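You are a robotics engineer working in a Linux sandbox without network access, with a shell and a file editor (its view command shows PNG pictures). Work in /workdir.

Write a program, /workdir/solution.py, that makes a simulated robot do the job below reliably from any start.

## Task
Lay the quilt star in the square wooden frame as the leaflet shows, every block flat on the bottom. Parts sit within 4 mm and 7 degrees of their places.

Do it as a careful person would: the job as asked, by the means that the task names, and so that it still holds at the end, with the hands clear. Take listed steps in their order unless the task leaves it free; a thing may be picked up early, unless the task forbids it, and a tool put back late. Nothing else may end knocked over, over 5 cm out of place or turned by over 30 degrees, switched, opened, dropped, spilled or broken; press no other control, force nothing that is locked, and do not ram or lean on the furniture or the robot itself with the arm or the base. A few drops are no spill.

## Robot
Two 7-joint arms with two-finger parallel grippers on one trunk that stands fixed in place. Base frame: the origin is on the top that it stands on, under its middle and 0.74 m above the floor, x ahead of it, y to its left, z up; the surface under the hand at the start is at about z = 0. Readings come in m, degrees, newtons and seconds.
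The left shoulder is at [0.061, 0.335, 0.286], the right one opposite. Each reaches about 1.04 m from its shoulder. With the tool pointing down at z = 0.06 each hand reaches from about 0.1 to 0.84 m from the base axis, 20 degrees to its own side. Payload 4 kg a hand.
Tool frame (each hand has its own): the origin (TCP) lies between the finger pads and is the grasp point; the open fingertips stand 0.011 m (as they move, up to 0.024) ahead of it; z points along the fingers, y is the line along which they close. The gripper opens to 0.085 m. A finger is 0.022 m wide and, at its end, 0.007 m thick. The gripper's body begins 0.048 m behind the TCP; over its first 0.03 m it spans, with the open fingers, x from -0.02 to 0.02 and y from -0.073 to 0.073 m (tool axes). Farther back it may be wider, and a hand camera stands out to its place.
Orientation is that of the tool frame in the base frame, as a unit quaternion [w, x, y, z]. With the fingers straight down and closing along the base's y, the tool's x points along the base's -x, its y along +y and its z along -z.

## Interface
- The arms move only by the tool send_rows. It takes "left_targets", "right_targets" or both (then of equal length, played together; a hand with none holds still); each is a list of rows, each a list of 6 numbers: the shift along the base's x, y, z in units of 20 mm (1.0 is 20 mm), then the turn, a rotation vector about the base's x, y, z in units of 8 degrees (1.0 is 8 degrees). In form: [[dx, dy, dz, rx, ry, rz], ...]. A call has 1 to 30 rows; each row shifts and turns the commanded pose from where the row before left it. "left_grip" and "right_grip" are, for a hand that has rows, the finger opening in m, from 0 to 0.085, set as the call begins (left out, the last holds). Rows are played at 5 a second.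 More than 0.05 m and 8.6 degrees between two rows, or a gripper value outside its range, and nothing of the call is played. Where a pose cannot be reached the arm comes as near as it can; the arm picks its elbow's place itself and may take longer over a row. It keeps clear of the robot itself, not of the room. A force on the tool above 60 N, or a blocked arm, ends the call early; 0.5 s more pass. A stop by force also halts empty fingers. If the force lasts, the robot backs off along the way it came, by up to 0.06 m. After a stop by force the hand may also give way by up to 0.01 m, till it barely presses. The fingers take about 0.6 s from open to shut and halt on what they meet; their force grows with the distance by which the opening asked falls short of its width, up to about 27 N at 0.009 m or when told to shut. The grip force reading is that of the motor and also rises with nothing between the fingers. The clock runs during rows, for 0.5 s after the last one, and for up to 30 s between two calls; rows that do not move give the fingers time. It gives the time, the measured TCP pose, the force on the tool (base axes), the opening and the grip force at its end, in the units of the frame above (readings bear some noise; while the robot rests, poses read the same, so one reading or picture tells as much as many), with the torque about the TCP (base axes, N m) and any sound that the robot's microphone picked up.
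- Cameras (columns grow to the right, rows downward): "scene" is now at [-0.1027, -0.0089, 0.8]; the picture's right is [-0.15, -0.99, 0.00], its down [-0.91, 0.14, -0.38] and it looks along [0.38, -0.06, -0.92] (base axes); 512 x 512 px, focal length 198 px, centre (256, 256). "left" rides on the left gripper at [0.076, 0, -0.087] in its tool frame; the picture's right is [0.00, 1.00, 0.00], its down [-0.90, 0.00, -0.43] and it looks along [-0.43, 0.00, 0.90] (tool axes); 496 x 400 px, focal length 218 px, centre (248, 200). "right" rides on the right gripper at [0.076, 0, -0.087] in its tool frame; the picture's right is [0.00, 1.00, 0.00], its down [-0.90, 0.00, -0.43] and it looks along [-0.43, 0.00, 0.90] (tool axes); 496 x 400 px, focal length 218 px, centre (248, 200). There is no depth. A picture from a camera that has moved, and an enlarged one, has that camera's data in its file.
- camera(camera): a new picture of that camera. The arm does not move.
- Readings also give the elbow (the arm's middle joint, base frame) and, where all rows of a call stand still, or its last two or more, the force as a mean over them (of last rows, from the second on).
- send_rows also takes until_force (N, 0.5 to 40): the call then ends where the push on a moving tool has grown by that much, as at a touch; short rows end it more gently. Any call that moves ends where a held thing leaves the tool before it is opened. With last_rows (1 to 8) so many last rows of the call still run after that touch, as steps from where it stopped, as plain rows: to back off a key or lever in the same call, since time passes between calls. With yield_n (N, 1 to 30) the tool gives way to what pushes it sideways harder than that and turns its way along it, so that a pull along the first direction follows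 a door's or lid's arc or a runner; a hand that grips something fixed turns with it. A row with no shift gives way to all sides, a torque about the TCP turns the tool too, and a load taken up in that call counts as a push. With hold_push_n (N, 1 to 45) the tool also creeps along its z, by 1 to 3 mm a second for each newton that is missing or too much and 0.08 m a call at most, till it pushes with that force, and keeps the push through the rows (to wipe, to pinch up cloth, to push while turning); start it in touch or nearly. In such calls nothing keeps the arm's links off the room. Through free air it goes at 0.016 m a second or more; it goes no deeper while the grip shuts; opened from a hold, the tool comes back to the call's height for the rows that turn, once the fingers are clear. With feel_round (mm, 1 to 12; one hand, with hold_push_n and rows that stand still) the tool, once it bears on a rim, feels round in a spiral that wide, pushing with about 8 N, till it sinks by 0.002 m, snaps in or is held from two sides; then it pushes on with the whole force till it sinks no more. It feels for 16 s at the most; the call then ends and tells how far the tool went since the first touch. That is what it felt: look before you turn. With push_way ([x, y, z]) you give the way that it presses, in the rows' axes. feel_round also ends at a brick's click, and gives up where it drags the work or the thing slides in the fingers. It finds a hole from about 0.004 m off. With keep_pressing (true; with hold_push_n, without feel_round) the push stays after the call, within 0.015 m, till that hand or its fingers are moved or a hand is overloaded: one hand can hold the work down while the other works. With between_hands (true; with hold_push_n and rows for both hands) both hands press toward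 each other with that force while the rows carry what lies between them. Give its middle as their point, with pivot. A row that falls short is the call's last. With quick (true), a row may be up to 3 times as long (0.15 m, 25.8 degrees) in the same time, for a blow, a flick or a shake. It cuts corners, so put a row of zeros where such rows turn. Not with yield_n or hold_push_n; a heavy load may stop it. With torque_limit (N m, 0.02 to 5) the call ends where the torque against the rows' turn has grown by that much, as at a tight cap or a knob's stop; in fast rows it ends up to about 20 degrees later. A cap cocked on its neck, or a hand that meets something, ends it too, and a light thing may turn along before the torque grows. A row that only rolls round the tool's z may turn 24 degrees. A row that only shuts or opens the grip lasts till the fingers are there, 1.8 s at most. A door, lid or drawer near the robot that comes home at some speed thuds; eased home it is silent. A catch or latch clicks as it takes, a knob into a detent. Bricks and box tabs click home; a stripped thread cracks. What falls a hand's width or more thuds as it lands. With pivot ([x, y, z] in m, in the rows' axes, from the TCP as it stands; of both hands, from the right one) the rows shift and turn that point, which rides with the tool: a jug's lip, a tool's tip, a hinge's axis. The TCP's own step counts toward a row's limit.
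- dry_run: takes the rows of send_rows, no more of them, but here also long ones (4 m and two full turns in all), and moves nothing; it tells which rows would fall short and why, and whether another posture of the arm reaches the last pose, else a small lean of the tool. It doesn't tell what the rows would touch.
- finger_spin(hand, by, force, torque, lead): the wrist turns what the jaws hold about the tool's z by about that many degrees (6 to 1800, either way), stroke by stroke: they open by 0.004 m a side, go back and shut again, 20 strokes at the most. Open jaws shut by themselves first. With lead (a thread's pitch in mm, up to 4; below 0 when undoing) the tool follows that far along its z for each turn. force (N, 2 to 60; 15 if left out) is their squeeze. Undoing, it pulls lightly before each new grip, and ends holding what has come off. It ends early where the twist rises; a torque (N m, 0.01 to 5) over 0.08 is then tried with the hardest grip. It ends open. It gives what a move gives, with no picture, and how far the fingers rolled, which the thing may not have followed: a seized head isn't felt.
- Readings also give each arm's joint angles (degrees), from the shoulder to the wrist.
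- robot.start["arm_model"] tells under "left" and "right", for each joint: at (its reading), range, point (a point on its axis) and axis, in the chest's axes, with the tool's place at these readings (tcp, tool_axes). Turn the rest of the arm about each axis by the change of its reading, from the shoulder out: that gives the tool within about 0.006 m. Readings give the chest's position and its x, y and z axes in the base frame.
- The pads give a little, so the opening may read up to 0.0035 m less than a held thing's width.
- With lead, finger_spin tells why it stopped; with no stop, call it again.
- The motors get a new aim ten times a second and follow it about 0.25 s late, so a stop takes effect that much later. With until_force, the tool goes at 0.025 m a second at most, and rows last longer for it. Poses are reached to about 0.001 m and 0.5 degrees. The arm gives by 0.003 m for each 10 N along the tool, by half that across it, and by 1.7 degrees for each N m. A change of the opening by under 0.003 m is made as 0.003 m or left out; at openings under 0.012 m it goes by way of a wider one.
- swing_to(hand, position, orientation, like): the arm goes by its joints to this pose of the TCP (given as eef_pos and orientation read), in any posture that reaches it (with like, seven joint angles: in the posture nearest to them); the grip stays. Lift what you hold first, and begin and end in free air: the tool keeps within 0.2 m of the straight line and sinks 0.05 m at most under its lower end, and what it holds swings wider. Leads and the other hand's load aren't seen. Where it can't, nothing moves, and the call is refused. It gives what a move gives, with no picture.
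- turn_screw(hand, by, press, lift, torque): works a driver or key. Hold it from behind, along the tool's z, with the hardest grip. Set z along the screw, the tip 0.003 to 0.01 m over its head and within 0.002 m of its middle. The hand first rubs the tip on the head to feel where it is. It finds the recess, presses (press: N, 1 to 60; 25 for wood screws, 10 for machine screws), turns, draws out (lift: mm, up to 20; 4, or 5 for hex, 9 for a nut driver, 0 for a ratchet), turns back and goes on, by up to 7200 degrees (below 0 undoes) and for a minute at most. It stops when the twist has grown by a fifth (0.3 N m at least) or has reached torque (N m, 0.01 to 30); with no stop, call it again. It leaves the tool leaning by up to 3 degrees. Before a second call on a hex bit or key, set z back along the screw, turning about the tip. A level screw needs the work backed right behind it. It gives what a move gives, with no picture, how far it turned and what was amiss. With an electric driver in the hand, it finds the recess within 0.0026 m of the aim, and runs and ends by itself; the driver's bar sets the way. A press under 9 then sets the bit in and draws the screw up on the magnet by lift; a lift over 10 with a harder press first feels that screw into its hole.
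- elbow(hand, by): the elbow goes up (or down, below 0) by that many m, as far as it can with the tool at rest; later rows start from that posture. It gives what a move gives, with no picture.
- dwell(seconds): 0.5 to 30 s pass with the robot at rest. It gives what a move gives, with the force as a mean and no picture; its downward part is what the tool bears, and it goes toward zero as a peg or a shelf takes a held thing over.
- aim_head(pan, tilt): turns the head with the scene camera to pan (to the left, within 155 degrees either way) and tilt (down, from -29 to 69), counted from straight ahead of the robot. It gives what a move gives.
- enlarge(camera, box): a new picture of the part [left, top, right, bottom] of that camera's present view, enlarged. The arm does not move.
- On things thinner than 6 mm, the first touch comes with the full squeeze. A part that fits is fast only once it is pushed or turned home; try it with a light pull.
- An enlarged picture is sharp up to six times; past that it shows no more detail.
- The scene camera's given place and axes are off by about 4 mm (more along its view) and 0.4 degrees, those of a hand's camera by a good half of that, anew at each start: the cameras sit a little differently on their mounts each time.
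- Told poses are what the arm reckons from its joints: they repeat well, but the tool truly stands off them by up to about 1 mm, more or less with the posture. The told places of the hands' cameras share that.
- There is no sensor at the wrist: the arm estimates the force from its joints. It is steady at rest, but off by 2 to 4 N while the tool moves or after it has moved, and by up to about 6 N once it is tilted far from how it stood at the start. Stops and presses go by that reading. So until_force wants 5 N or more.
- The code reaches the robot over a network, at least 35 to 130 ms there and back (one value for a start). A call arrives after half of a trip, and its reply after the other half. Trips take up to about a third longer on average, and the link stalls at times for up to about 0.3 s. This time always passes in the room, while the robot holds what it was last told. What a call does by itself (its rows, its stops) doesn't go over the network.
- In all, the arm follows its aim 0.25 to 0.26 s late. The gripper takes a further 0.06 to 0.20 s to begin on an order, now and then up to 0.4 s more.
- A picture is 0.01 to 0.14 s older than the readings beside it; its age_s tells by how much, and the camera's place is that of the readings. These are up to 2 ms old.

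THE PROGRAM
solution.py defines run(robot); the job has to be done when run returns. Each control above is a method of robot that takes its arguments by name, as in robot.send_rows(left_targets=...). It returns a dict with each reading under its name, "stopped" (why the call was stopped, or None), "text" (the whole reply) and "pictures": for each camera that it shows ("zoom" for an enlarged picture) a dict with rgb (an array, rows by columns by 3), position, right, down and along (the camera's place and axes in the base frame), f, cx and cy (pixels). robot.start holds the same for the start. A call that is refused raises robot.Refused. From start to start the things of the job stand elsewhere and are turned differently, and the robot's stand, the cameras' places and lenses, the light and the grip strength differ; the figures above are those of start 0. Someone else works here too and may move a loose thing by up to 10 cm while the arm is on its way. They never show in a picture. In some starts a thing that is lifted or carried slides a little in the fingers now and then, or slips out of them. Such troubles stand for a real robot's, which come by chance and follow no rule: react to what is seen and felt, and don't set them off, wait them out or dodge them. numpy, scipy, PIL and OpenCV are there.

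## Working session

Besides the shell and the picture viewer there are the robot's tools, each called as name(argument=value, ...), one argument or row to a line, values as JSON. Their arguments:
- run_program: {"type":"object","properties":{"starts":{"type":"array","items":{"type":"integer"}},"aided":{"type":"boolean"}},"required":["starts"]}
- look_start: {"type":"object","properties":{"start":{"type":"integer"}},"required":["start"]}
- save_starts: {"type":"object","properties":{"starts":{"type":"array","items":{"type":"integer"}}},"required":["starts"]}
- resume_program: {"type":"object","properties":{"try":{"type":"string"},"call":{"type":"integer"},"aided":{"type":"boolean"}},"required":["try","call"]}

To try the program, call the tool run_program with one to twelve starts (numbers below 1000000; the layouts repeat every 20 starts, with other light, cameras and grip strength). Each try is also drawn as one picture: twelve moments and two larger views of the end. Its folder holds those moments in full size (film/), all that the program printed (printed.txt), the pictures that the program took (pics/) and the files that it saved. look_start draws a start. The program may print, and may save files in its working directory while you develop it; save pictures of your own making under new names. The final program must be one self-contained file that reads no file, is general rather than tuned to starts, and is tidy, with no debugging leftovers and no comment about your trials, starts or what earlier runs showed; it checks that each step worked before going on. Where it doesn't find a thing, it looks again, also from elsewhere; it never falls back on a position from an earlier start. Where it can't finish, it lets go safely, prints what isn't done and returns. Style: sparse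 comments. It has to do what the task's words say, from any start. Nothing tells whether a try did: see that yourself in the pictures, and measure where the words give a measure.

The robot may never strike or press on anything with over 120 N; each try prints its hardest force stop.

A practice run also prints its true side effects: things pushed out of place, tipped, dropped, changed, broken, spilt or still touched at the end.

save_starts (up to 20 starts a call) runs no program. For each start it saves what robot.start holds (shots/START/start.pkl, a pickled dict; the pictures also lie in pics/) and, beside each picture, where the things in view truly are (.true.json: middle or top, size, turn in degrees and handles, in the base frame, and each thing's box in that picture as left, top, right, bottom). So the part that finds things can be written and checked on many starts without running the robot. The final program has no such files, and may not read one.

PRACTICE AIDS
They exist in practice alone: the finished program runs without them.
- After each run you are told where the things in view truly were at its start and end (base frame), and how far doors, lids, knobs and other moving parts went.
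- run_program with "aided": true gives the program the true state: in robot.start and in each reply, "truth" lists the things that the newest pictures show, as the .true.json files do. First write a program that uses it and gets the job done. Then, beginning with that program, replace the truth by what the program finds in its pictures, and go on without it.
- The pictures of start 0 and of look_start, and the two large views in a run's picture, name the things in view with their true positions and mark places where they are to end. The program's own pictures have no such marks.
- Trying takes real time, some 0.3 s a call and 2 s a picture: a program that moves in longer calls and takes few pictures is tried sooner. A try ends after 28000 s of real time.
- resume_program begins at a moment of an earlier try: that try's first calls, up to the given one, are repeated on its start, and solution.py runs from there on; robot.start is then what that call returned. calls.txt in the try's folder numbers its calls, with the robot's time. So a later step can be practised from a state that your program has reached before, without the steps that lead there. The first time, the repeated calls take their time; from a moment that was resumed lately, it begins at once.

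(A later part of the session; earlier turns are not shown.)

```bash
cd /workdir && sed -n 1,330p src/d_job.py
```

```text
# ---------------------------------------------------------------- the job

CARRY_FOOT = 56 * MM
EMPTY = 5 * MM
LEANS = (0, 10, -10, 20, -20, 30, 38, 45)
BY_WAY_OF_A_REGRIP = 25.0
AS_TAKEN = (3 * MM, 0.5 * MM, 0.5 * MM, 0.003, 0.005, 0.01)
SLID = (0.01, 0.5 * MM, 0.01, 0.02, 0.3, 0.02)
NEARLY_KNOWN = (2 * MM, 2 * MM, 0, 0, 0, 0.05)

Grasp = namedtuple("Grasp", "cost arm block held opening blocker")


def way_in(goal, obstacles):
    """(shift, height) pairs: at each level, the shift that is farthest from what begins there. Last, the seat."""
    steps = np.arange(-16, 17) * 0.25 * MM
    shifts = np.array([(x, y, 0) for x in steps for y in steps])
    sizes = np.linalg.norm(shifts, axis=1)
    near = [(round(body.top - goal.foot, 3), gaps(goal, body, shifts)) for body in obstacles]
    near = [(level, gap) for level, gap in near if gap.min() < 3 * MM]
    stages = []
    for level in sorted({level for level, _ in near}, reverse=True):
        room = np.min([gap + (1 * MM if top > level else 0) for top, gap in near if top >= level], axis=0)
        stages.append((shifts[np.argmax(np.minimum(room, 2.5 * MM) - 0.1 * sizes)], level + 2.5 * MM))
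    return stages + [(np.zeros(3), 3 * MM)]


def clearance(pos, rot, gap, others):
    """How far the fingers keep from the table or the nearest of the others, and which that is."""
    points = finger_points(gap) @ rot.T + pos
    rooms = [(body.distance(points).min(), body) for body in others
             if body.kind == "wall" or spacing(body.pos, pos) < 0.08 + body.shape.radius]
    return min(rooms + [(points[:, 2].min(), None)], key=lambda room: room[0])


def opening_for(held, pos, rot, others):
    """The opening that keeps best clear of a block and its neighbours, as (room, nearest neighbour, opening)."""
    best = (-np.inf, None, 0.0)
    for spare in (5 * MM, 3.5 * MM, 2 * MM):
        opening = np.ptp(held.corners[:, 1]) + 2 * spare
        room, nearest = clearance(pos, rot, opening, others)
        if min(room, spare) > best[0] + 0.3 * MM:
            best = (min(room, spare), nearest, opening)
    return best


class Quilt:
    def __init__(self, robot):
        self.robot = robot
        self.arms = [Arm(robot, side) for side in SHOULDER]
        self.frame = None
        self.laid = {}  # by (kind, quarter), in the frame's axes
        self.loose = []
        self.lost = []  # where they were last known to be
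        self.vacant = []  # finds that a closer look did not bear out
        self.failures = []
        self.spots = np.zeros((0, 3))
        self.surveyed = False
        self.shaken = False  # something fell since the last inspection
        self.head_view = None
        self.head_shift = np.zeros(3)

    # What is where

    def in_place(self):
        return [body.out_of(self.frame.pos, self.frame.rot) for body in self.laid.values()]

    def bodies(self, without=None):
        return [body for body in self.loose if body is not without] + self.in_place() + walls(self.frame)

    def open_quarters(self, kind):
        return [quarter for quarter in range(4) if (kind, quarter) not in self.laid]

    def over_frame(self, point, margin=0.0):
        return np.abs(self.frame.local(point)[:2]).max() < FRAME_HALF + margin

    def set_frame(self, frame):
        turns = 0 if self.frame is None else round(wrap(self.frame.yaw - frame.yaw) / 90)
        self.frame = Body("frame", frame.pos, turn(frame.yaw + 90 * turns))

    def file(self, block):
        """Counts a block as laid if it lies flat on a free seat, else as loose."""
        local = block.into(self.frame.pos, self.frame.rot)
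        for quarter in self.open_quarters(block.kind):
            place = seat(block.kind, quarter)
            if (spacing(local.pos, place.pos) < 3 * MM and abs(local.pos[2] - place.pos[2]) < 2.5 * MM
                    and abs(wrap(local.yaw - place.yaw, SYMMETRY[block.kind])) < 5 and block.tilt < 3):
                self.laid[block.kind, quarter] = local
                log("   seen", (block.kind, quarter), (local.pos - place.pos)[:2] @ turn(90 * quarter)[:2, :2] * 1e3, round(wrap(local.yaw - place.yaw, SYMMETRY[block.kind]), 1))
                return
        log("  loose", block.kind, block.pos * 1e3, round(block.yaw), "tilt", round(block.tilt), "foot", round(block.foot * 1e3, 1))
        self.loose.append(block)

    def lose(self, block):
        self.loose.remove(block)
        self.lost.append(block)

    def loosen(self, block):
        """Counts a block as loose even if it lies on its seat."""
        for key, other in zip(list(self.laid), self.in_place()):
            if np.allclose(other.pos, block.pos):
                del self.laid[key]
                self.loose.append(block)

    def note(self, found):
        """Adds the surest finds that are not known yet, up to four of a kind in all."""
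        for body, sureness in distinct(found):
            known = [other for other in self.loose + self.lost + self.in_place() if other.kind == body.kind]
            doubted = [other for other in self.vacant if other.kind == body.kind]
            if len(known) < 4 and sureness > 0.7 and all(
                    spacing(body.pos, other.pos) > 22 * MM for other in known + doubted):
                unclear = not body.examined and (body.tilt > 1 or self.over_frame(body.pos, 15 * MM))
                (self.lost if unclear else self.loose).append(body)
                log("   noted", body.kind, body.pos * 1e3, round(body.yaw, 1), round(sureness, 2))

    def survey(self):
        """Finds the frame and the loose blocks with the head camera; what it cannot see is remembered."""
        for arm in sorted(self.arms, key=lambda arm: arm.resting):
            arm.rest()
        if self.head_view is None:
            self.robot.aim_head(pan=0, tilt=62)
            self.head_view = View(self.robot.camera(camera="scene")["pictures"]["scene"])
        views = []
        for y in (0.3, -0.03, -0.36):
            box = self.head_view.box(np.array([0.3, y, 0]), 0.27)
            views.append(View(self.robot.enlarge(camera="scene", box=box)["pictures"]["zoom"]))
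            views[-1].eye += self.head_shift
        frames = distinct([item for view in views for item in detect("frame", view, 0.0, others=self.in_place())])
        log("survey frames", [(b.pos * 1e3, round(b.yaw, 1), round(q, 2)) for b, q in frames])
        if not frames and self.frame is None:
            raise Trouble("the frame was not found")
        if frames and (not self.surveyed or spacing(frames[0][0].pos, self.frame.pos) > 6 * MM):
            self.set_frame(Body.flat("frame", frames[0][0].pos, frames[0][0].yaw, 0.0))
        before, self.loose = self.loose, []
        for kind in ORDER:
            self.note([(body, 2.0 if body.examined else 0.71) for body in before if body.kind == kind]
                      + [item for view in views for item in detect(kind, view)])
        self.spots = bare_spots(views)
        self.surveyed = True
        return views

    def search(self, kind):
        """Looks with the hand cameras at what the head cannot see, then for a block that does not lie flat."""
        def turned_up():
            return any(body.kind == kind for body in self.loose + self.lost)

        views = self.survey()
        viewpoints = ((0.35, 0.40, 100), (0.34, 0.36, -90), (0.25, 0.1, -110), (0.42, 0.25, 0))
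        arms = self.arms if kind in ("square", "yellow") else self.arms[::-1]
        for arm, (x, y, facing) in itertools.product(arms, viewpoints):
            if turned_up():
                return
            self.make_way(arm)
            side = np.sign(arm.shoulder[1])
            route = arm.route(np.array([x, side * y, 0.19]), tool(side * facing, 15))
            if arm.can_follow(route):
                arm.go(route, 0.085)
                views.append(arm.look())
                self.note(detect(kind, views[-1], others=self.bodies()))
        if not turned_up():
            self.note([item for view in views
                       for item in locate(kind, [view], lambda place: 0 < place[0] < 0.52, self.bodies())])
        if not turned_up():
            self.vacant = []
            raise Trouble(f"a {kind} block was not found")

    def frame_lost(self):
        self.surveyed = False
        return Trouble("the frame is not where it was")

    def measure_frame(self, view, also=()):
        level = Body.flat("frame", self.frame.pos, self.frame.yaw, 0.0)
        rim, agreement, _ = fit(Body("rim", level.pos, level.rot, level.shape), [view],
                                (0.004, 0.004, 0.001, 0, 0, 0.03), 5 * MM, self.in_place() + self.loose + list(also))
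        log("  frame", (rim.pos - level.pos) * 1e3, round(wrap(rim.yaw - level.yaw), 2), round(agreement, 2), round(_, 2))
        if agreement < 0.5:
            raise self.frame_lost()
        self.set_frame(rim)

    def overlook(self, arm, place, angle, height, radius):
        """A view from over a place, or from as near as the arm gets, with the hand at an angle to the arm."""
        for ahead in (0, 0.04, 0.08, 0.12):
            pos = at_height(place, height) + ahead * heading(0)
            facing = arm.azimuth(pos) + angle
            pos -= 0.025 * heading(facing)
            span = spacing(pos, arm.shoulder)
            pos += (np.clip(span, NEAREST, 0.67) - span) * heading(arm.azimuth(pos))
            if np.isfinite(arm.strain(pos, tool(facing))):
                arm.go(arm.route(pos, tool(facing)), 0.085 if arm.gap < 0.03 else None)
                break
        return arm.look(place, radius)

    def make_way(self, arm):
        """Rests the other arm, and sees to it that this one's camera is calibrated."""
        for other in self.arms:
            if other is not arm:
                other.rest()
        if arm.camera_error is not None:
            return
        views = [self.overlook(arm, self.frame.pos, angle * np.sign(arm.shoulder[1]), height, 0.15)
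                 for angle, height in ((90, 0.2), (0, 0.16), (-90, 0.2))]
        arm.camera_error, frame = calibrate(Body.flat("frame", self.frame.pos, self.frame.yaw, 0.0), views)
        if arm.camera_error is None:
            raise self.frame_lost()
        shift = frame.pos - self.frame.pos
        log("calibrated", arm.side, arm.camera_error * 1e3, shift * 1e3)
        if not self.head_shift.any() and np.linalg.norm(shift) < 12 * MM:
            self.head_shift = shift
            self.spots[:, :2] += shift[:2]
            for body in self.loose:
                body.pos += shift
        self.set_frame(frame)

    def inspect(self, arm):
        """Measures the frame and all that has been laid in it."""
        angle = np.clip(wrap(facing_of(arm.rot) - arm.azimuth(self.frame.pos)), -100, 100)
        view = self.overlook(arm, self.frame.pos, angle, 0.16, 0.135)
        self.measure_frame(view)
        self.shaken = False
        for key in list(self.laid):
            before = self.laid.pop(key).out_of(self.frame.pos, self.frame.rot)
            body, agreement, in_view = fit(before, [view], NEARLY_KNOWN, 3 * MM, self.bodies())
            if agreement < 0.7: log("  weak", key, round(agreement, 2), round(in_view, 2))
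            if in_view < 0.2:
                self.file(before)
            elif agreement > 0.6:
                self.file(body)
            else:
                self.lost.append(before)

    def on_a_floor(self, body, views, others):
        """The block as lying flat on the table, in a tray or in the frame, or None if it does not."""
        floors = (FRAME_FLOOR,) if self.over_frame(body.pos) else (0.0, TRAY_FLOOR)
        floor = min(floors, key=lambda z: abs(z + HEIGHT[body.kind] / 2 - body.pos[2]))
        level = floor + HEIGHT[body.kind] / 2
        if body.tilt > 4 or abs(level - body.pos[2]) > 3 * MM:
            return None
        place = views[0].unproject(views[0].project(body.pos), level)
        return fit(Body.flat(body.kind, place, body.yaw, floor), views, LYING, 2 * MM, others)[0]

    def relocate(self):
        """Looks from three sides for a block that fell, was moved or was not made out."""
        block = self.lost[-1]
        arm = min(self.arms, key=lambda arm: abs(spacing(block.pos, arm.shoulder) - 0.45) + 0.15 * arm.resting)
        self.make_way(arm)
        views = [self.overlook(arm, block.pos, angle, 0.15, 0.13) for angle in (-75, 0, 75)]
        self.lost.pop()
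        for other in [body for body in self.loose if spacing(body.pos, block.pos) < 0.09 and not body.examined]:
            body, agreement, _ = fit_lying(other, views, self.bodies(without=other))
            log("  neighbour", other.kind, (body.pos - other.pos) * 1e3, round(agreement, 2))
            if agreement > 0.6:
                other.pos, other.rot = body.pos, body.rot
            else:
                self.lose(other)
        others = self.bodies()
        body, sureness, in_view = fit_lying(block, views, others)
        if sureness < 0.75 or in_view < 0.4 or body.tilt > 1 or any(
                np.linalg.norm(body.pos - other.pos) < 14 * MM for other in others if other.kind == body.kind):
            found = locate(block.kind, views, lambda place: spacing(place, block.pos) < 0.13, others)
            body, sureness = found[0] if found else (None, 0.0)
        log("relocate", block.kind, block.pos * 1e3, round(sureness, 2))
        if sureness > 0.5:
            body = self.on_a_floor(body, views, others) or body
            body.examined = True
            self.file(body)
        else:
            self.vacant.append(block)
        if self.shaken and self.over_frame(block.pos, 0.06):
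            self.inspect(arm)

    # Choosing

    def strain(self, arm, pos, rot):
        """The arm's own strain, plus what has failed here before and nearness to the leaflet behind the things."""
        camera = pos + rot @ CAMERA
        cost = arm.strain(pos, rot) if camera[2] > 0.07 and slant_of(rot) < MOST_SLANT + 1 else np.inf
        if np.isfinite(cost):
            cost += sum(15 for a, p, r in self.failures
                        if a is arm and spacing(p, pos) < 15 * MM and np.trace(r.T @ rot) > 2.98)
            cost += max(0, camera[0] - 0.535, (pos - HAND_LENGTH * rot[:, 2])[0] - 0.5) * 60 + slant_of(rot) / 10
        return cost

    def grasps(self, block, holds):
        others = self.bodies(without=block)
        found = []
        for held in holds:
            pos, rot = tool_for(held, block)
            costs = [(self.strain(arm, pos, rot) + 0.7 * arm.resting, arm) for arm in self.arms]
            costs = [(cost, arm) for cost, arm in costs if np.isfinite(cost)]
            if costs:
                room, nearest, opening = opening_for(held, pos, rot, others)
                tight = max(0, 3.5 - room / MM) * 0.5 + min(3, max(0, 1.0 - room / MM)) * 12
                blocker = nearest if room < 0 and nearest is not None and nearest.kind in ORDER else None
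                found += [Grasp(cost + tight, arm, block, held, opening, blocker) for cost, arm in costs]
        return sorted(found, key=lambda grasp: grasp.cost)

    def best_turn(self, arm, held, quarter):
        """The easiest of the block's equal turns on its seat, as (cost, goal in the frame's axes)."""
        place = seat(held.kind, quarter)
        goals = [place.moved(0, np.radians(angle) * UP) for angle in range(0, 360, SYMMETRY[held.kind])]
        costs = [self.strain(arm, *tool_for(held, goal.out_of(self.frame.pos, self.frame.rot))) for goal in goals]
        return min(costs), goals[int(np.argmin(costs))]

    def direct_ways(self, block, quarters):
        """For each quarter, the cheapest (cost, grasp) that takes the block there in one go."""
        grasps = self.grasps(block, [side_hold(block.kind, facing, 0) for facing in FACINGS[block.kind]])
        ways = []
        for quarter in quarters:
            options = [(grasp.cost + self.best_turn(grasp.arm, grasp.held, quarter)[0], grasp)
                       for grasp in grasps if grasp.blocker is None]
            ways.append(min([(BY_WAY_OF_A_REGRIP, None)] + options, key=lambda way: way[0]))
        return ways

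    def choose(self, kind):
        """The next block, its grasp and its quarter; no grasp if it has to be set aside first."""
        quarters = self.open_quarters(kind)
        blocks = [body for body in self.loose if body.kind == kind]
        strays = [body for body in self.loose if self.over_frame(body.pos, 15 * MM)
                  or body.kind == kind and (body.tilt > 4 or body.foot > FRAME_FLOOR)]
        if strays:
            blocks = [max(strays, key=lambda body: body.top)]
            if blocks[0].kind != kind:
                return blocks[0], None, None
        ways = [self.direct_ways(block, quarters) for block in blocks]
        costs = np.array([[cost for cost, _ in row] for row in ways])
        if strays:
            costs += [30 * spacing(seat(kind, quarter).pos, self.frame.local(blocks[0].pos)) for quarter in quarters]
        row, column = min(zip(*linear_sum_assignment(costs)), key=lambda pair: costs[pair])
```

```bash
cd /workdir && sed -n 331,640p src/d_job.py
```

```text
        log("choose", kind, blocks[row].pos * 1e3, round(blocks[row].yaw), quarters[column], costs.round(1).tolist())
        return blocks[row], ways[row][column][1], quarters[column]

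    # Taking

    def find_again(self, arm, block):
        """Measures a block from just above it; None if it does not lie as was thought."""
        views = [arm.look(block.pos, 0.07)]
        others = self.bodies(without=block)
        if block.examined:
            body, agreement, in_view = fit(block, views, NEARLY_KNOWN, 3 * MM, others)
            log("  check", (body.pos - block.pos) * 1e3, round(wrap(body.yaw - block.yaw), 1), round(agreement, 2), round(in_view, 2))
            return block if in_view < 0.3 else body if agreement > 0.5 else None
        body, agreement, in_view = fit_lying(block, views, others)
        log("  look", (body.pos - block.pos) * 1e3, round(wrap(body.yaw - block.yaw), 1), "foot", round(body.foot * 1e3, 1), round(agreement, 2), round(in_view, 2))
        clear = agreement > 0.92 and in_view > 0.8 and block.kind != "triangle"
        if agreement > 0.5 and not (clear and self.on_a_floor(body, views, others)) and self.step_aside(arm):
            views.append(arm.look(body.pos, 0.06))
            body, agreement, in_view = fit_lying(body, views, others)
            log("  second look foot", round(body.foot * 1e3, 1), round(agreement, 2))
        return self.on_a_floor(body, views, others) if agreement > 0.8 and in_view > 0.5 else None

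    def step_aside(self, arm):
        """Shifts the hand for a view from another direction."""
        for angle in (180, 135, -135, 90, -90):
            pos = arm.aim[0] + 0.06 * heading(facing_of(arm.rot) + angle) + 0.02 * UP
            line = arm.line(arm.aim, pos, arm.aim[1], 0.02)
            if np.isfinite(arm.strain(pos, arm.aim[1])) and arm.can_follow(line):
                arm.go(line)
                return True
        return False

    def failure(self, arm, pos, rot, why):
        self.failures.append((arm, pos, rot))
        log("FAIL", arm.side, pos * 1e3, round(facing_of(rot)), why)
        return Trouble(why)

    def take(self, grasp):
        """Returns whether the block is in the hand; if not, the choice has to be made anew."""
        arm, block = grasp.arm, grasp.block
        self.make_way(arm)
        pos, rot = tool_for(grasp.held, block)
        away = unit(UP - rot[2, 1] * rot[:, 1])

        def backed_off(room):
            reach = (block.corners @ away).max() - ((finger_points(grasp.opening) @ rot.T + pos) @ away).min()
            return pos + (reach + room) * away, rot

        log("take", arm.side, pos * 1e3, round(facing_of(rot)), "slant", round(slant_of(rot)), "cost", round(grasp.cost, 1), "open", grasp.opening)
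        route = arm.route(*backed_off(28 * MM))
        if not arm.can_follow(route + arm.line(route[-1], pos, rot)):
            raise self.failure(arm, pos, rot, "a block is out of reach")
        arm.go(route, grasp.opening)
        found = self.find_again(arm, block)
        if found is None:
            self.lose(block)
            return False
        moved = spacing(found.pos, block.pos) > 15 * MM or abs(wrap(found.yaw - block.yaw)) > 8
        block.pos, block.rot = found.pos, found.rot
        if moved:
            return False
        pos, rot = tool_for(grasp.held, block)
        _, _, opening = opening_for(grasp.held, pos, rot, self.bodies(without=block))
        over = backed_off(8 * MM)
        across = arm.line(arm.aim, *backed_off(28 * MM), 0.02)
        arm.go(across + arm.line(across[-1], *over, 0.008), opening)
        stopped = arm.follow(arm.line(over, pos + 0.8 * (over[0] - arm.pos), rot, 0.004), until_force=8)
        if stopped and (arm.pos - pos) @ away > 2 * MM:
            self.lose(block)
            arm.back_off()
            raise self.failure(arm, pos, rot, "the fingers met something")
        arm.grip(0.0)
        if abs(arm.gap - np.ptp(grasp.held.corners[:, 1])) > 2.5 * MM:
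            self.lose(block)
            arm.release()
            raise self.failure(arm, pos, rot, "the grip missed")
        arm.held = Body(block.kind, block.into(arm.pos, arm.rot).pos * (1, 0, 1), grasp.held.rot)
        self.loose.remove(block)
        return True

    # Carrying and laying

    def carry_route(self, arm, target):
        height = max(arm.aim[0][2] - arm.held.out_of(*arm.aim).foot, tool_for(arm.held, target)[0][2] - target.foot)
        foot = max([CARRY_FOOT] + [body.top + 9 * MM for body in self.loose])
        return arm.route(*tool_for(arm.held, target), height + foot, 0.03)

    def measure_held(self, arm):
        """Finds how the block sits between the fingers; returns whether it was made out."""
        before = arm.load
        view = arm.look(before.pos, 0.048)
        others = self.bodies()
        body, agreement, _ = fit(before, [view], AS_TAKEN, 3 * MM, others, arm.rot)
        log("  held", arm.rot.T @ (body.pos - before.pos) * 1e3, arm.rot.T @ Rotation.from_matrix(body.rot @ before.rot.T).as_rotvec(degrees=True), round(agreement, 2))
        if agreement < 0.88:
            starts = [before.moved(shift * MM * arm.rot[:, 0], pitch * arm.rot[:, 1])
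                      for shift in (0, -6, 6) for pitch in (0, -0.3, 0.3)]
            slid, better, _ = max((fit(start, [view], SLID, 7 * MM, others, arm.rot) for start in starts),
                                  key=lambda result: result[1])
            log("  SLID?", arm.rot.T @ (slid.pos - before.pos) * 1e3, arm.rot.T @ Rotation.from_matrix(slid.rot @ before.rot.T).as_rotvec(degrees=True), round(better, 2))
            if better > agreement + 0.1:
                body, agreement = slid, better
        if agreement > 0.6:
            arm.held = body.into(arm.pos, arm.rot)
        return agreement > 0.6

    def lay(self, arm, quarter):
        kind = arm.held.kind
        _, goal = self.best_turn(arm, arm.held, quarter)
        clear = max([body.top for body in self.laid.values()] + [FRAME_RIM / 2]) - goal.foot + 8 * MM
        stages = way_in(goal, list(self.laid.values()) + walls(Body("frame", np.zeros(3), np.eye(3))))
        log("lay", kind, quarter, [((s[:2] @ turn(90 * quarter)[:2, :2] * 1e3).round(2).tolist(), round(h * 1e3)) for s, h in stages])

        def at(shift=0.0, height=0.0):
            return goal.moved(shift + height * UP).out_of(self.frame.pos, self.frame.rot)

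        route = self.carry_route(arm, at(stages[0][0], clear))
        if not arm.can_follow(route):
            raise self.failure(arm, *route[-1], "a seat is out of reach")
        arm.go(route)
        for attempt in range(4):
            if not self.measure_held(arm):
                raise Trouble("the block in the hand was not made out")
            self.measure_frame(arm.look(), [arm.load])
            pos, rot = tool_for(arm.held, at())
            if slant_of(rot) > 20 or clearance(pos, rot, arm.gap + 7 * MM, self.bodies())[0] < -0.5 * MM:
                raise Trouble("the block sits too badly in the fingers")
            nudge = 0.8 * MM * heading(goal.yaw + 90 + 180 * attempt) * (attempt > 1)
            force = 7 + 2 * attempt
            arm.lag = np.zeros(4)
            previous, stopped = stages[0][0], arm.lead([at(stages[0][0], clear)], 0.005, force)
            for shift, height in stages:
                shift = shift + nudge * (height > 3 * MM)
                stopped = (stopped or arm.lead([at(previous, height), at(shift, height)], 0.003, force)
                           or arm.settle(at(shift, height), force))
                previous = shift
            if not stopped:
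                arm.lead([at(previous, -2.5 * MM)], 0.0013, force)
            local = arm.load.into(self.frame.pos, self.frame.rot)
            log("  down", (local.pos - goal.pos) @ turn(90 * quarter) * 1e3, round(wrap(local.yaw - goal.yaw), 2), bool(stopped))
            if arm.gap < EMPTY:
                raise Trouble("the block slipped out")
            if local.pos[2] - goal.pos[2] < 2 * MM:
                self.laid[kind, quarter] = Body(kind, at_height(local.pos, goal.pos[2]), turn(local.yaw))
                arm.release()
                self.inspect(arm)
                return
            arm.go(arm.line(arm.aim, at_height(arm.aim[0], route[-1][0][2]), arm.aim[1], 0.006))
        for body in self.in_place():
            if gaps(at(), body, np.zeros((1, 3)))[0] < -1 * MM:
                self.loosen(body)
        raise self.failure(arm, *route[-1], "a block does not go in")

    def places_aside(self, arm):
        """Poses on bare wood for the held block, the handiest first."""
        block, others = arm.load, self.bodies()
        kind, radius = block.kind, block.shape.radius
        from_frame = radius + (0 if self.surveyed else 0.1)
        spots = []
        for x, y, bare in self.spots:
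            place = np.array([x, y, 0.015])
            room = min([bare - radius] + [body.distance(place) - radius - 8 * MM for body in others])
            if room > -6 * MM and not self.over_frame(place, from_frame) and 0.2 < spacing(place, arm.shoulder) < 0.68:
                spots.append((max(0, 8 * MM - room) * 500 + 3 * spacing(place, block.pos), place))
        spots = sorted(spots, key=lambda spot: spot[0])[:240:2]
        options = []
        for (cost, place), rot, yaw in itertools.product(spots, ways_down(arm.held), range(0, 360, 30)):
            target = Body.standing(kind, place, turn(block.yaw + yaw) @ rot, TRAY_FLOOR)
            pose = tool_for(arm.held, target)
            cost += self.strain(arm, *pose)
            if np.isfinite(cost):
                options.append((cost, target, pose))
        options.sort(key=lambda option: option[0])
        quarters = self.open_quarters(kind)
        rated = []
        for cost, target, pose in options[:20] + options[20::len(options) // 60 + 1]:
            if clearance(*pose, arm.gap + 7 * MM, others)[0] > 3 * MM:
                ways = self.direct_ways(Body.flat(kind, target.pos, target.yaw, TRAY_FLOOR), quarters)
                rated.append((cost + min(way[0] for way in ways), target))
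        log("  places", len(spots), len(options), len(rated), min([r[0] for r in rated] + [99]))
        return [target for _, target in sorted(rated, key=lambda option: option[0])]

    def put_down(self, arm, depth):
        arm.follow(arm.line(arm.aim, arm.aim[0] - depth * UP, arm.aim[1], 0.003), until_force=6)
        block = arm.load
        if block.tilt > 10:
            self.lost.append(block)
        else:
            self.loose.append(Body.flat(block.kind, block.pos, block.yaw, np.clip(block.foot, 0, TRAY_FLOOR)))
        arm.release()

    def set_aside(self, arm):
        """Puts the held block down where it is easy to take again."""
        for target in self.places_aside(arm)[:20]:
            route = self.carry_route(arm, target.moved(14 * MM * UP))
            if arm.can_follow(route):
                log("aside", target.pos * 1e3, round(target.yaw), "tilt", round(target.tilt))
                arm.go(route)
                self.put_down(arm, 26 * MM)
                return
        raise Trouble("there is no free spot")

    def regrip(self, block):
        """Sets a block aside with any hold that there is room for, or first the block that is in the way."""
        self.survey()
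        block = min(self.loose, key=lambda body: np.linalg.norm(body.pos - block.pos), default=None)
        if block is None or self.lost:
            return
        for _ in range(3):
            holds = [side_hold(block.kind, facing, lean) for facing in FACINGS[block.kind] for lean in LEANS]
            if block.tilt > 35:
                holds += [face_hold(block, sign, lean) for sign in (1, -1) for lean in (0, 15, -15, 30)]
            grasps = self.grasps(block, holds)
            if not grasps:
                raise Trouble(f"a {block.kind} block is out of reach")
            if grasps[0].blocker is None:
                break
            block = grasps[0].blocker
            log("blocked by", block.kind, block.pos * 1e3)
            self.loosen(block)
        if self.take(grasps[0]):
            self.set_aside(grasps[0].arm)

    # The whole

    def unfold(self):
        """Brings both arms low and into the elbow-up posture."""
        for arm in self.arms:
            inward = max(0, arm.pos[0] - 0.38) * heading(arm.azimuth(arm.pos))
            arm.go(arm.line(arm.aim, at_height(arm.pos - inward, min(arm.pos[2], 0.21)), arm.rot))
        for arm in self.arms[::-1] + self.arms:
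            if not arm.resting:
                arm.resting = arm.swing(*arm.rest_pose())

    def free_hands(self):
        for arm in self.arms:
            if arm.held is not None:
                arm.grip(0.0)
                if arm.gap > EMPTY:
                    self.measure_held(arm)
                    self.set_aside(arm)
                else:
                    self.lost.append(Body.flat(arm.held.kind, arm.load.pos, arm.load.yaw, TRAY_FLOOR))
                    self.shaken, arm.held = True, None

    def step(self):
        self.free_hands()
        kind = next(kind for kind in ORDER if self.open_quarters(kind))
        if not self.surveyed:
            self.survey()
        elif self.lost:
            self.relocate()
        elif not any(body.kind == kind for body in self.loose):
            self.search(kind)
        else:
            block, grasp, quarter = self.choose(kind)
            if grasp is None:
                self.regrip(block)
            elif self.take(grasp):
                self.lay(grasp.arm, quarter)

    def work(self):
        self.unfold()
        most, idle = 0, 0
        while len(self.laid) < 16 and idle < 20:
            try:
                self.step()
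            except (Trouble, self.robot.Refused) as trouble:
                log("TROUBLE", trouble)
                print(f"Going on after a setback: {trouble}.")
            most, idle = max(most, len(self.laid)), 0 if len(self.laid) > most else idle + 1

    def finish(self):
        for arm in self.arms:
            try:
                if arm.held is not None:
                    self.put_down(arm, arm.load.foot + 5 * MM)
                arm.rest()
            except (Trouble, self.robot.Refused) as trouble:
                print(f"The {arm.side} arm did not get clear: {trouble}.")
        missing = [f"{len(self.open_quarters(kind))} {kind}" for kind in ORDER if self.open_quarters(kind)]
        print(f"Not done; blocks not in their places: {', '.join(missing)}." if missing else "The star is laid.")


def run(robot):
    log(start=robot)
    quilt = Quilt(robot)
    try:
        quilt.work()
    finally:
        quilt.finish()
```

```bash
cd /workdir && cat src/b_vision.py; cat dev/build.py dev/drops.py dev/ed.py dev/brief.sh; ls dev runs shots
```

```text
# ---------------------------------------------------------------- seeing

def colour_score(kind, rgb):
    """Grows with how much a colour is like that of the kind."""
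    red, green, blue = np.moveaxis(np.log(rgb + 6.0), -1, 0)
    warm, gold = red - green, green - blue
    if kind == "square":
        return -warm
    if kind == "yellow":
        return gold
    if kind == "red":
        return warm - 0.5 * gold
    if kind == "triangle":
        return 0.5 * green - np.abs(warm) - np.abs(gold)
    return warm - green


class View:
    """A picture, its camera, and the parts of the hand that stand in its way."""

    def __init__(self, picture, screens=()):
        self.rgb = cv2.GaussianBlur(np.asarray(picture["rgb"], np.float32), (0, 0), 0.6)
        self.eye = np.array(picture["position"], float)
        left, _, right = np.linalg.svd(np.array([picture["right"], picture["down"], picture["along"]], float).T)
        self.axes = left @ right
        self.focal = float(picture["f"])
        self.centre = np.array([picture["cx"], picture["cy"]], float)
        self.size = np.array(self.rgb.shape[1::-1])
        self.screens = list(screens)

    def correct(self, error):
        """Applies a shift and a small turn of the camera, both in its own axes."""
        self.eye = self.eye + self.axes @ error[:3]
        self.axes = self.axes @ Rotation.from_rotvec(error[3:]).as_matrix()
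        return self

    def project(self, points):
        seen = (np.asarray(points) - self.eye) @ self.axes
        return self.centre + self.focal * seen[..., :2] / np.maximum(seen[..., 2:], 1e-3)

    def unproject(self, pixel, z):
        ray = self.axes @ np.append((np.asarray(pixel) - self.centre) / self.focal, 1.0)
        return self.eye + ray * (z - self.eye[2]) / min(ray[2], -1e-3)

    def scale(self, points):
        """Pixels to the metre."""
        return self.focal / np.maximum((np.asarray(points) - self.eye) @ self.axes[:, 2], 1e-3)

    def box(self, point, radius):
        half = np.minimum(radius * self.scale(point) * self.size / self.size[1], self.size / 2)
        middle = np.clip(self.project(point), half, self.size - half)
        return [int(round(edge)) for edge in (*(middle - half), *(middle + half))]

    def sample(self, pixels):
        grid = (np.asarray(pixels) - 0.5).astype(np.float32)
        return cv2.remap(self.rgb, grid[..., 0], grid[..., 1], cv2.INTER_CUBIC,
                         borderMode=cv2.BORDER_REPLICATE).clip(0, 255)

    def shows(self, points, others=(), margin=0.0):
        pixels = self.project(points)
        clear = ((pixels > 4) & (pixels < self.size - 4)).all(1)
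        for body in self.screens:
            clear &= ~body.hides(self.eye, points, 0.0)
        for body in others:
            clear &= ~body.hides(self.eye, points, margin)
        return clear


def silhouette(points, view):
    """Indices of the points that bound a convex body in a view."""
    return cv2.convexHull(view.project(points).astype(np.float32), clockwise=False, returnPoints=False).ravel()


def sides(corners):
    return zip(corners, np.roll(corners, -1, 0))


def rim_edges(body, view):
    eye = body.local(view.eye)[:2]
    edges = []
    for half, sense in ((OPENING_HALF, 1), (FRAME_HALF, -1)):
        for a, b in sides(ring(np.array(_SQUARE) * half, FRAME_RIM / 2)[::sense]):
            wall_shows = sense * (eye @ (a + b)[:2] / 2 - half ** 2) < 0
            edges.append((a, b, 3.0 if wall_shows else np.inf))
    return edges


def triangle_edges(body, view):
    near = np.sign(body.local(view.eye)[2]) * (HEIGHT["triangle"] - CHAMFER) / 2
    edges = []
    for a, b in sides(ring(inset(OUTLINE["triangle"], CHAMFER / 3), near)[::-1 if near > 0 else 1]):
        across = 2 * near * UP
        pixels = view.project(body.world([a, b, a - across]))
        width = (pixels[2] - pixels[0]) @ outward_normals(pixels)[0]
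        if width > 3:
            edges += [(a, b, width / 2), (a - across, b - across, width / 2)]
        else:
            edges.append((a - across / 2 * (width > 0), b - across / 2 * (width > 0), np.inf))
    return edges


def visible_edges(body, view):
    """(start, end, room) in the body's axes; room is how many pixels off the next edge begins, if one is near."""
    if body.kind == "rim":
        return rim_edges(body, view)
    if body.kind == "triangle":
        return triangle_edges(body, view)
    return [(a, b, np.inf) for a, b in sides(body.shape.corners[silhouette(body.corners, view)])]


def edge_points(body, view):
    edges = visible_edges(body, view)
    ends = [view.project(body.world([a, b])) for a, b, _ in edges]
    lengths = np.array([np.linalg.norm(pixels[1] - pixels[0]) for pixels in ends])
    step = max(min(5.0, lengths.sum() / 48), min(lengths.sum(), 4000) / 200, 1.0)
    rows = [np.zeros((0, 6))]
    for (a, b, room), pixels, length in zip(edges, ends, lengths):
        count = min(int(length / step), 200)
        if count >= 2:
            shares = (np.arange(count) + 1) / (count + 1)
            rows.append(np.hstack([a + shares[:, None] * (b - a),
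                                   np.tile([*outward_normals(pixels)[0], room], (count, 1))]))
    rows = np.vstack(rows)
    return rows[:, :3], rows[:, 3:5], rows[:, 5]


class Edges:
    """Where a body's edges are found in a view, within `reach` of where they should be."""

    def __init__(self, body, view, reach, others=()):
        self.view = view
        points, normals, room = edge_points(body, view)
        world = body.world(points)
        lifted = world + 2.5 * MM * (view.eye - world) / np.linalg.norm(view.eye - world, axis=1)[:, None]
        clear = view.shows(lifted, others, 0.3 * MM)
        self.share_in_view = clear.mean() if len(clear) else 0.0
        for other in others:
            if other.kind == body.kind:
                clear &= ~other.hides(view.eye, 3 * world - 2 * view.eye, 1 * MM)
        self.tried = int(clear.sum())
        points, normals, room, world = points[clear], normals[clear], room[clear], world[clear]
        found, offsets = np.zeros(0, bool), np.zeros(0)
        pixels = view.project(world)
        if self.tried:
            span = np.clip(np.minimum(reach * view.scale(world), room), 2.0, 40.0)
            found, offsets = self._search(body.kind, pixels, normals, span, np.isfinite(room))
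        self.points, self.normals = points[found], normals[found]
        self.pixels = (pixels + offsets[:, None] * normals)[found]

    def _search(self, kind, pixels, normals, span, either_way):
        half = int(2 * span.max()) + 8
        steps = np.arange(-half, half + 1) / 2
        colours = self.view.sample(pixels[:, None] + steps[None, :, None] * normals[:, None])
        score = colour_score(kind, colours)
        drop = np.zeros_like(score)
        drop[:, 3:-3] = score[:, :-6] - score[:, 6:]
        drop[either_way] = np.abs(drop[either_way])
        nearness = np.where(np.abs(steps) <= span[:, None], 1 - 0.5 * (steps / span[:, None]) ** 2, 0)
        best = (np.minimum(drop, 0.3 + 0.2 * drop) * nearness).argmax(1).clip(8, len(steps) - 9)
        rows = np.arange(len(best))[:, None]
        window = colours[rows, best[:, None] + np.arange(-6, 7)]
        contrast = window[:, 2] - window[:, -3]
        slope = np.einsum("ijk,ik->ij", window[:, :-2] - window[:, 2:], contrast)
        peak = 2 + slope[:, 2:-2].argmax(1)
        before, at, after = (slope[rows[:, 0], peak + k] for k in (-1, 0, 1))
        vertex = (0.5 * (before - after) / np.minimum(before - 2 * at + after, -1e-6)).clip(-0.5, 0.5)
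        strong = drop[rows[:, 0], best] > (0.04 if kind == "triangle" else 0.12)
        return strong, steps[best] + (peak - 5 + vertex) / 2

    def misfit(self, body):
        """In metres, across the outline."""
        world = body.world(self.points)
        return ((self.view.project(world) - self.pixels) * self.normals).sum(1) / self.view.scale(world)


def least_squares(residuals, start, spread, noise):
    """Robust Gauss-Newton; `spread` tells how far from zero each unknown may plausibly lie."""
    spread = np.asarray(spread, float)
    free = np.flatnonzero(spread)
    x = np.array(start, float)
    for _ in range(4):
        r = residuals(x) / noise
        slopes = np.stack([(residuals(x + 1e-5 * np.eye(len(x))[k]) / noise - r) / 1e-5 for k in free], 1)
        weighted = slopes.T / (1 + r ** 2) / 4
        stiffness = spread[free] ** -2.0
        x[free] -= np.linalg.solve(weighted @ slopes + np.diag(stiffness), weighted @ r + stiffness * x[free])
    return x


LYING = (0.02, 0.02, 0, 0, 0, 0.5)
LYING_AT_ANY_HEIGHT = (0.02, 0.02, 0.02, 0, 0, 0.5)
ANY_POSE = (0.02, 0.02, 0.02, 0.3, 0.3, 0.5)


def fit(body, views, spread=LYING, reach=4 * MM, others=(), axes=np.eye(3)):
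    """Moves a body onto its outline. Returns it, the share of the outline that agrees, and the share in view."""
    def posed(x):
        return body.moved(axes @ x[:3], axes @ x[3:])

    x = np.zeros(6)
    grain = max(1 / view.scale(body.pos) for view in views)
    for share in (1, 0.6, 0.3, 0.2):
        edges = [Edges(posed(x), view, max(share * reach, 1.2 * MM), others) for view in views]
        if sum(len(e.points) for e in edges) < 8:
            return body, 0.0, max(e.share_in_view for e in edges)
        noise = max(0.25 * MM, 0.3 * grain, 0.25 * share * reach)
        x = least_squares(lambda y: np.concatenate([e.misfit(posed(y)) for e in edges]), x, spread, noise)
    tolerance = max(0.7 * MM, 0.8 * grain)
    agreeing = sum((np.abs(e.misfit(posed(x))) < tolerance).sum() for e in edges)
    return posed(x), agreeing / sum(e.tried for e in edges), max(e.share_in_view for e in edges)


def fit_lying(body, views, others):
    """Like `fit`, from several starts, for a flat body whose place and height are roughly known."""
    results = []
    for distance, angles in ((0, [0]), (4 * MM, range(0, 360, 90)), (8 * MM, range(0, 360, 45))):
        for angle in angles:
            level = fit(body.moved(distance * heading(angle)), views, LYING, 6 * MM, others)[0]
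            results.append(fit(level, views, LYING_AT_ANY_HEIGHT, 2 * MM, others))
        if max(agreement for _, agreement, _ in results) > 0.97:
            break
    return max(results, key=lambda result: result[1] - 10 * abs(result[0].foot - body.foot))


def calibrate(frame, views):
    """The error of a hand camera's mount from several views of the frame, and the frame itself."""
    fits = [fit(frame, [view], LYING_AT_ANY_HEIGHT, 15 * MM) for view in views]
    if min(agreement for _, agreement, _ in fits) < 0.6:
        return None, frame
    edges = [Edges(body, view, 1.5 * MM) for (body, _, _), view in zip(fits, views)]
    told = [(view.eye, view.axes) for view in views]

    def residuals(x):
        parts = []
        for e, (eye, axes), wobble in zip(edges, told, x[9:].reshape(-1, 6)):
            e.view.eye, e.view.axes = eye, axes
            e.view.correct(x[:6] + wobble)
            parts.append(e.misfit(frame.moved([x[6], x[7], 0], [0, 0, x[8]])))
        return np.concatenate(parts)

    spread = [3 * MM] * 3 + [0.004] * 3 + [0.02, 0.02, 0.1] + ([0.3 * MM] * 3 + [0.0005] * 3) * len(views)
    x = np.zeros(len(spread))
    for noise in (5 * MM, 1 * MM, 0.3 * MM):
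        x = least_squares(residuals, x, spread, noise)
    return x[:6], frame.moved([x[6], x[7], 0], [0, 0, x[8]])


def colour_masks(kind, view):
    """Guesses at which pixels are of the kind."""
    logs = np.log(cv2.GaussianBlur(view.rgb, (0, 0), 0.7) + 6.0)
    warm, gold = logs[..., 0] - logs[..., 1], logs[..., 1] - logs[..., 2]
    if kind == "square":
        return [warm < -0.16]
    if kind == "yellow":
        return [(gold > 0.58) & (warm < 0.55) & (warm > 0.1)]
    if kind == "red":
        return [(warm > 0.6) & (gold < 0.45)]
    if kind == "frame":
        return [(logs[..., 1] < level) & (warm > 0.12) & (warm < 0.55) & (gold > 0.05) & (gold < 0.5)
                for level in np.arange(4.2, 5.0, 0.08)]
    pale = (np.abs(warm) < 0.25) & (np.abs(gold) < 0.3)
    return [pale & (logs[..., 2] > level) for level in np.arange(4.6, 5.5, 0.06)]


def fill(shape, pixels):
    hull = cv2.convexHull(np.round(np.clip(pixels, -1000, 1000) * 16).astype(np.int32))
    return cv2.fillConvexPoly(np.zeros(shape, np.uint8), hull, 1, shift=4)


def best_match(blob, origin, view, rest, corners):
    """The yaw and place at which the given corners of a resting body cover a blob best."""
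    rows, columns = np.nonzero(blob)
    middle = origin + np.array([columns.mean(), rows.mean()]) + 0.5
    place = view.unproject(middle, rest.pos[2])
    span = rest.shape.radius * view.scale(place)
    shrink = min(1.0, 20 / span)
    half = int(1.4 * span * shrink) + 3
    small = cv2.resize(blob.astype(np.float32), None, fx=shrink, fy=shrink, interpolation=cv2.INTER_AREA)
    small = cv2.copyMakeBorder(small, half, half, half, half, cv2.BORDER_CONSTANT, value=0)
    best = (-1.0, None)
    for yaw in np.arange(0, SYMMETRY[rest.kind] if rest.tilt < 1 else 360, 7.5):
        body = Body(rest.kind, place, turn(yaw) @ rest.rot)
        stamp = fill((2 * half + 1,) * 2, (view.project(body.world(corners)) - middle) * shrink + half)
        rim = cv2.dilate(stamp, np.ones((5, 5), np.uint8)) - stamp
        template = stamp / max(stamp.sum(), 1) - 0.4 * rim / max(rim.sum(), 1)
        _, score, _, at = cv2.minMaxLoc(cv2.matchTemplate(small, template.astype(np.float32), cv2.TM_CCORR))
        if score > best[0]:
            pixel = origin + (np.array(at) + 0.5) / shrink
            best = (score, Body(rest.kind, view.unproject(pixel, rest.pos[2]), body.rot))
    return best


def blobs(kind, view, z, wanted):
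    """Patches of the kind's colour and about its size, as (mask, origin, pixels of one such thing)."""
    single = kind in ("triangle", "frame")
    seen = []
    for mask in colour_masks(kind, view):
        mask = cv2.morphologyEx(mask.astype(np.uint8), cv2.MORPH_OPEN, np.ones((3, 3), np.uint8))
        _, labels, stats, middles = cv2.connectedComponentsWithStats(mask)
        for label in 1 + np.flatnonzero(stats[1:, 4] > 30):
            place = view.unproject(middles[label] + 0.5, z)
            if spacing(place, view.eye) > 1.5 * view.eye[2] + 0.1 or not wanted(place):
                continue
            left, top, width, height = stats[label, :4]
            blob = labels[top:top + height, left:left + width] == label
            if kind == "frame":
                blob = fill(blob.shape, np.argwhere(blob)[:, ::-1]) > 0
            pixels = view.project(Body(kind, place, np.eye(3)).corners).astype(np.float32)
            area = max(cv2.contourArea(cv2.convexHull(pixels)), 1)
            size = blob.sum() / area
            if 0.35 < size < (1.5 if single else 5) and not any(
                    spacing(place, p) < 4 * MM and abs(size - s) < 0.12 for p, s in seen):
                seen.append((place, size))
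                yield blob, np.array([left, top]), area


def distinct(found):
    kept = []
    for body, agreement in sorted(found, key=lambda item: -item[1]):
        if all(spacing(body.pos, other.pos) > 22 * MM for other, _ in kept):
            kept.append((body, agreement))
    return kept


def detect(kind, view, floor=TRAY_FLOOR / 2, wanted=lambda place: True, others=()):
    """All things of a kind that lie flat in a view, as (body, share of its edges found), the surest first."""
    rest = Body.flat(kind, (0, 0), 0, floor)
    stamps = [rest.shape.corners]
    if kind == "triangle":
        stamps.append(ring(OUTLINE[kind], HEIGHT[kind] / 2))
    found = []
    for (blob, origin, area), corners in itertools.product(blobs(kind, view, rest.pos[2], wanted), stamps):
        for _ in range(1 if kind in ("triangle", "frame") else 4):
            if blob.sum() < 0.35 * area:
                break
            score, body = best_match(blob, origin, view, rest, corners)
            if score < 0.45:
                break
            spread = (0.02, 0.02, 0.003, 0, 0, 0.5)
            body, agreement, in_view = fit(body, [view], spread, 0.15 * body.shape.radius, others)
            if agreement > 0.6 and agreement * in_view > 0.45:
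                found.append((body, agreement * in_view))
            stamp = fill(blob.shape, view.project(body.corners) - origin)
            blob = blob & (cv2.dilate(stamp, np.ones((3, 3), np.uint8)) == 0)
    return distinct(found)


def locate(kind, views, wanted, others):
    """Like `detect`, for unknown blocks that may lean on something or stand on edge."""
    turns = [np.eye(3)] + [turn(tilt, heading(FACINGS[kind][0] + angle))
                           for tilt in (25, 55, 90) for angle in range(0, SYMMETRY[kind], 45)]
    rests = [Body.standing(kind, (0, 0), rot, TRAY_FLOOR) for rot in turns]
    twins = [other for other in others if other.kind == kind]

    def new(place):
        return wanted(place) and all(np.linalg.norm(place - twin.pos) > 14 * MM for twin in twins)

    results = []
    for view in views:
        guesses = [best_match(blob, origin, view, rest, rest.shape.corners)
                   for blob, origin, _ in blobs(kind, view, rests[0].pos[2], wanted) for rest in rests]
        guesses = [body for score, body in sorted(guesses, key=lambda guess: -guess[0]) if score > 0.4 and new(body.pos)]
        for guess in guesses[:5]:
            guess = fit(guess, [view], (0.02, 0.02, 0.001, 0.2, 0.2, 0.5), 5 * MM, others)[0]
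            for lift in (-4, 4, 12, 20, 28, 36):
                body = Body(kind, view.unproject(view.project(guess.pos), guess.pos[2] + lift * MM), guess.rot)
                body, agreement, in_view = fit(body, views, ANY_POSE, 5 * MM, others)
                if new(body.pos):
                    flip = turn(180 * (body.rot[2, 2] < 0), (0, 1, 0))
                    results.append((Body(kind, body.pos, body.rot @ flip), agreement * in_view))
    return distinct(results)


def bare_spots(views):
    """Places on the table or in a tray, as rows of x, y and the radius of plain wood around them."""
    cell = 2 * MM
    xs, ys = np.arange(0.05, 0.56, cell), np.arange(-0.6, 0.6, cell)
    grid = np.stack([*np.meshgrid(xs, ys, indexing="ij"), np.full((len(xs), len(ys)), TRAY_FLOOR / 2)], -1)
    plain = np.zeros(grid.shape[:2], bool)
    for view in views:
        pixels = view.project(grid)
        logs = cv2.GaussianBlur(np.log(view.sample(pixels) + 6), (0, 0), 0.8)
        warm, gold = logs[..., 0] - logs[..., 1], logs[..., 1] - logs[..., 2]
        plain |= (((pixels > 4) & (pixels < view.size - 4)).all(-1) & (np.hypot(*np.gradient(logs[..., 2])) < 0.05)
                  & (warm > 0.02) & (warm < 0.35) & (gold > 0.04) & (gold < 0.5))
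    radius = ndimage.distance_transform_edt(np.pad(plain, 1))[1:-1, 1:-1] * cell
    spots = np.dstack([grid[..., :2], radius])[::6, ::6].reshape(-1, 3)
    return spots[spots[:, 2] > 25 * MM]
import glob, re, sys
src=''.join(open(f).read() for f in sorted(glob.glob('/workdir/src/[a-z]_*.py')))
if len(sys.argv)>1 and sys.argv[1]=='final':
    src=''.join(l for l in src.splitlines(True) if not re.match(r'\s*(if .*: )?log\(',l))
else:
    src+=open('/workdir/dev/devlog.py').read()
    for extra in sys.argv[1:]: src+=open(extra).read()
compile(src,'solution.py','exec')
open('/workdir/solution.py','w').write(src)
print(len(src.splitlines()),'lines')


_go, _rng = Arm.go, [None, 0]


def go(self, poses, gap=None):
    if _rng[0] is None:
        _rng[0] = np.random.default_rng(int(self.robot.start["pictures"]["scene"]["rgb"].sum()))
    rng = _rng[0]
    caller = _sys._getframe(1).f_code.co_name
    if self.held is None or caller != "lay" or len(poses) < 8 or rng.random() > 0.42:
        return _go(self, poses, gap)
    top = max(p[2] for p, _ in poses)
    level = [k for k, (p, _) in enumerate(poses) if p[2] > top - 1e-3]
    k = int(rng.choice(level))
    k = min(k, len(poses) - 2)
    _go(self, poses[:k + 1])
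    rest = poses[k + 1:k + 4]
    if rng.random() < 0.35:
        tilt = self.aim[1] @ turn(rng.choice([-1, 1]) * 35, (1, 0, 0))
        if np.isfinite(self.strain(self.aim[0], tilt)):
            _go(self, self.line(self.aim, self.aim[0] + 0.005 * UP, tilt))
            rest = [self.aim] * 2
    self.follow(rest, self.gap + 0.025)
    log("DROP", self.held.kind, self.pos * 1e3)
    _go(self, self.line(self.aim, self.aim[0] + 0.02 * UP, tool(facing_of(self.rot))))
    raise Trouble("test drop")


Arm.go = go
import os
def sub(path,old,new,count=1):
    s=open(os.path.join('/workdir/src',path)).read()
    assert s.count(old)>=1, ('missing',path,old[:60])
    assert count!=1 or s.count(old)==1, ('ambiguous',path,old[:60])
    open(os.path.join('/workdir/src',path),'w').write(s.replace(old,new))
def between(path,a,b,new):
    s=open(os.path.join('/workdir/src',path)).read()
    i=s.index(a); j=s.index(b,i) if b else len(s)
    open(os.path.join('/workdir/src',path),'w').write(s[:i]+new+s[j:])
grep -v "  go\|   seen\|noted\|^lay\|^$\|    miss\|   case\|^  frame\|^  down\|^  held\|^choose\|^swing" $1/log.txt | sed 's/stopped in row \([0-9]*\).*changed by.*/touch\1/' | cut -c1-${2:-150}
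dev:
a.png
base.py
brief.sh
build.py
cases.py
devlog.py
drops.py
ed.py
elbows.py
lib.py
locs.py
m0.png
m1.png
mont.py
show.sh
stats.py
t1.py
t2.py
t3.py
t4.py
t5.py
t6.py
t7.py
t_frame.py
vis.py

runs:
002_start1
003_start1
004_start1
005_start1
006_start0
006_start1
007_start0
007_start1
008_start1
008_start12
008_start19
008_start3
008_start5
008_start7
009_start1
009_start3
010_start1
011_start0
011_start2
011_start3
011_start4
011_start5
011_start7
012_start0
012_start10
012_start6
012_start7
012_start8
012_start9

shots:
0
1
10
11
12
13
14
15
16
17
18
19
2
3
4
5
6
7
8
9
```

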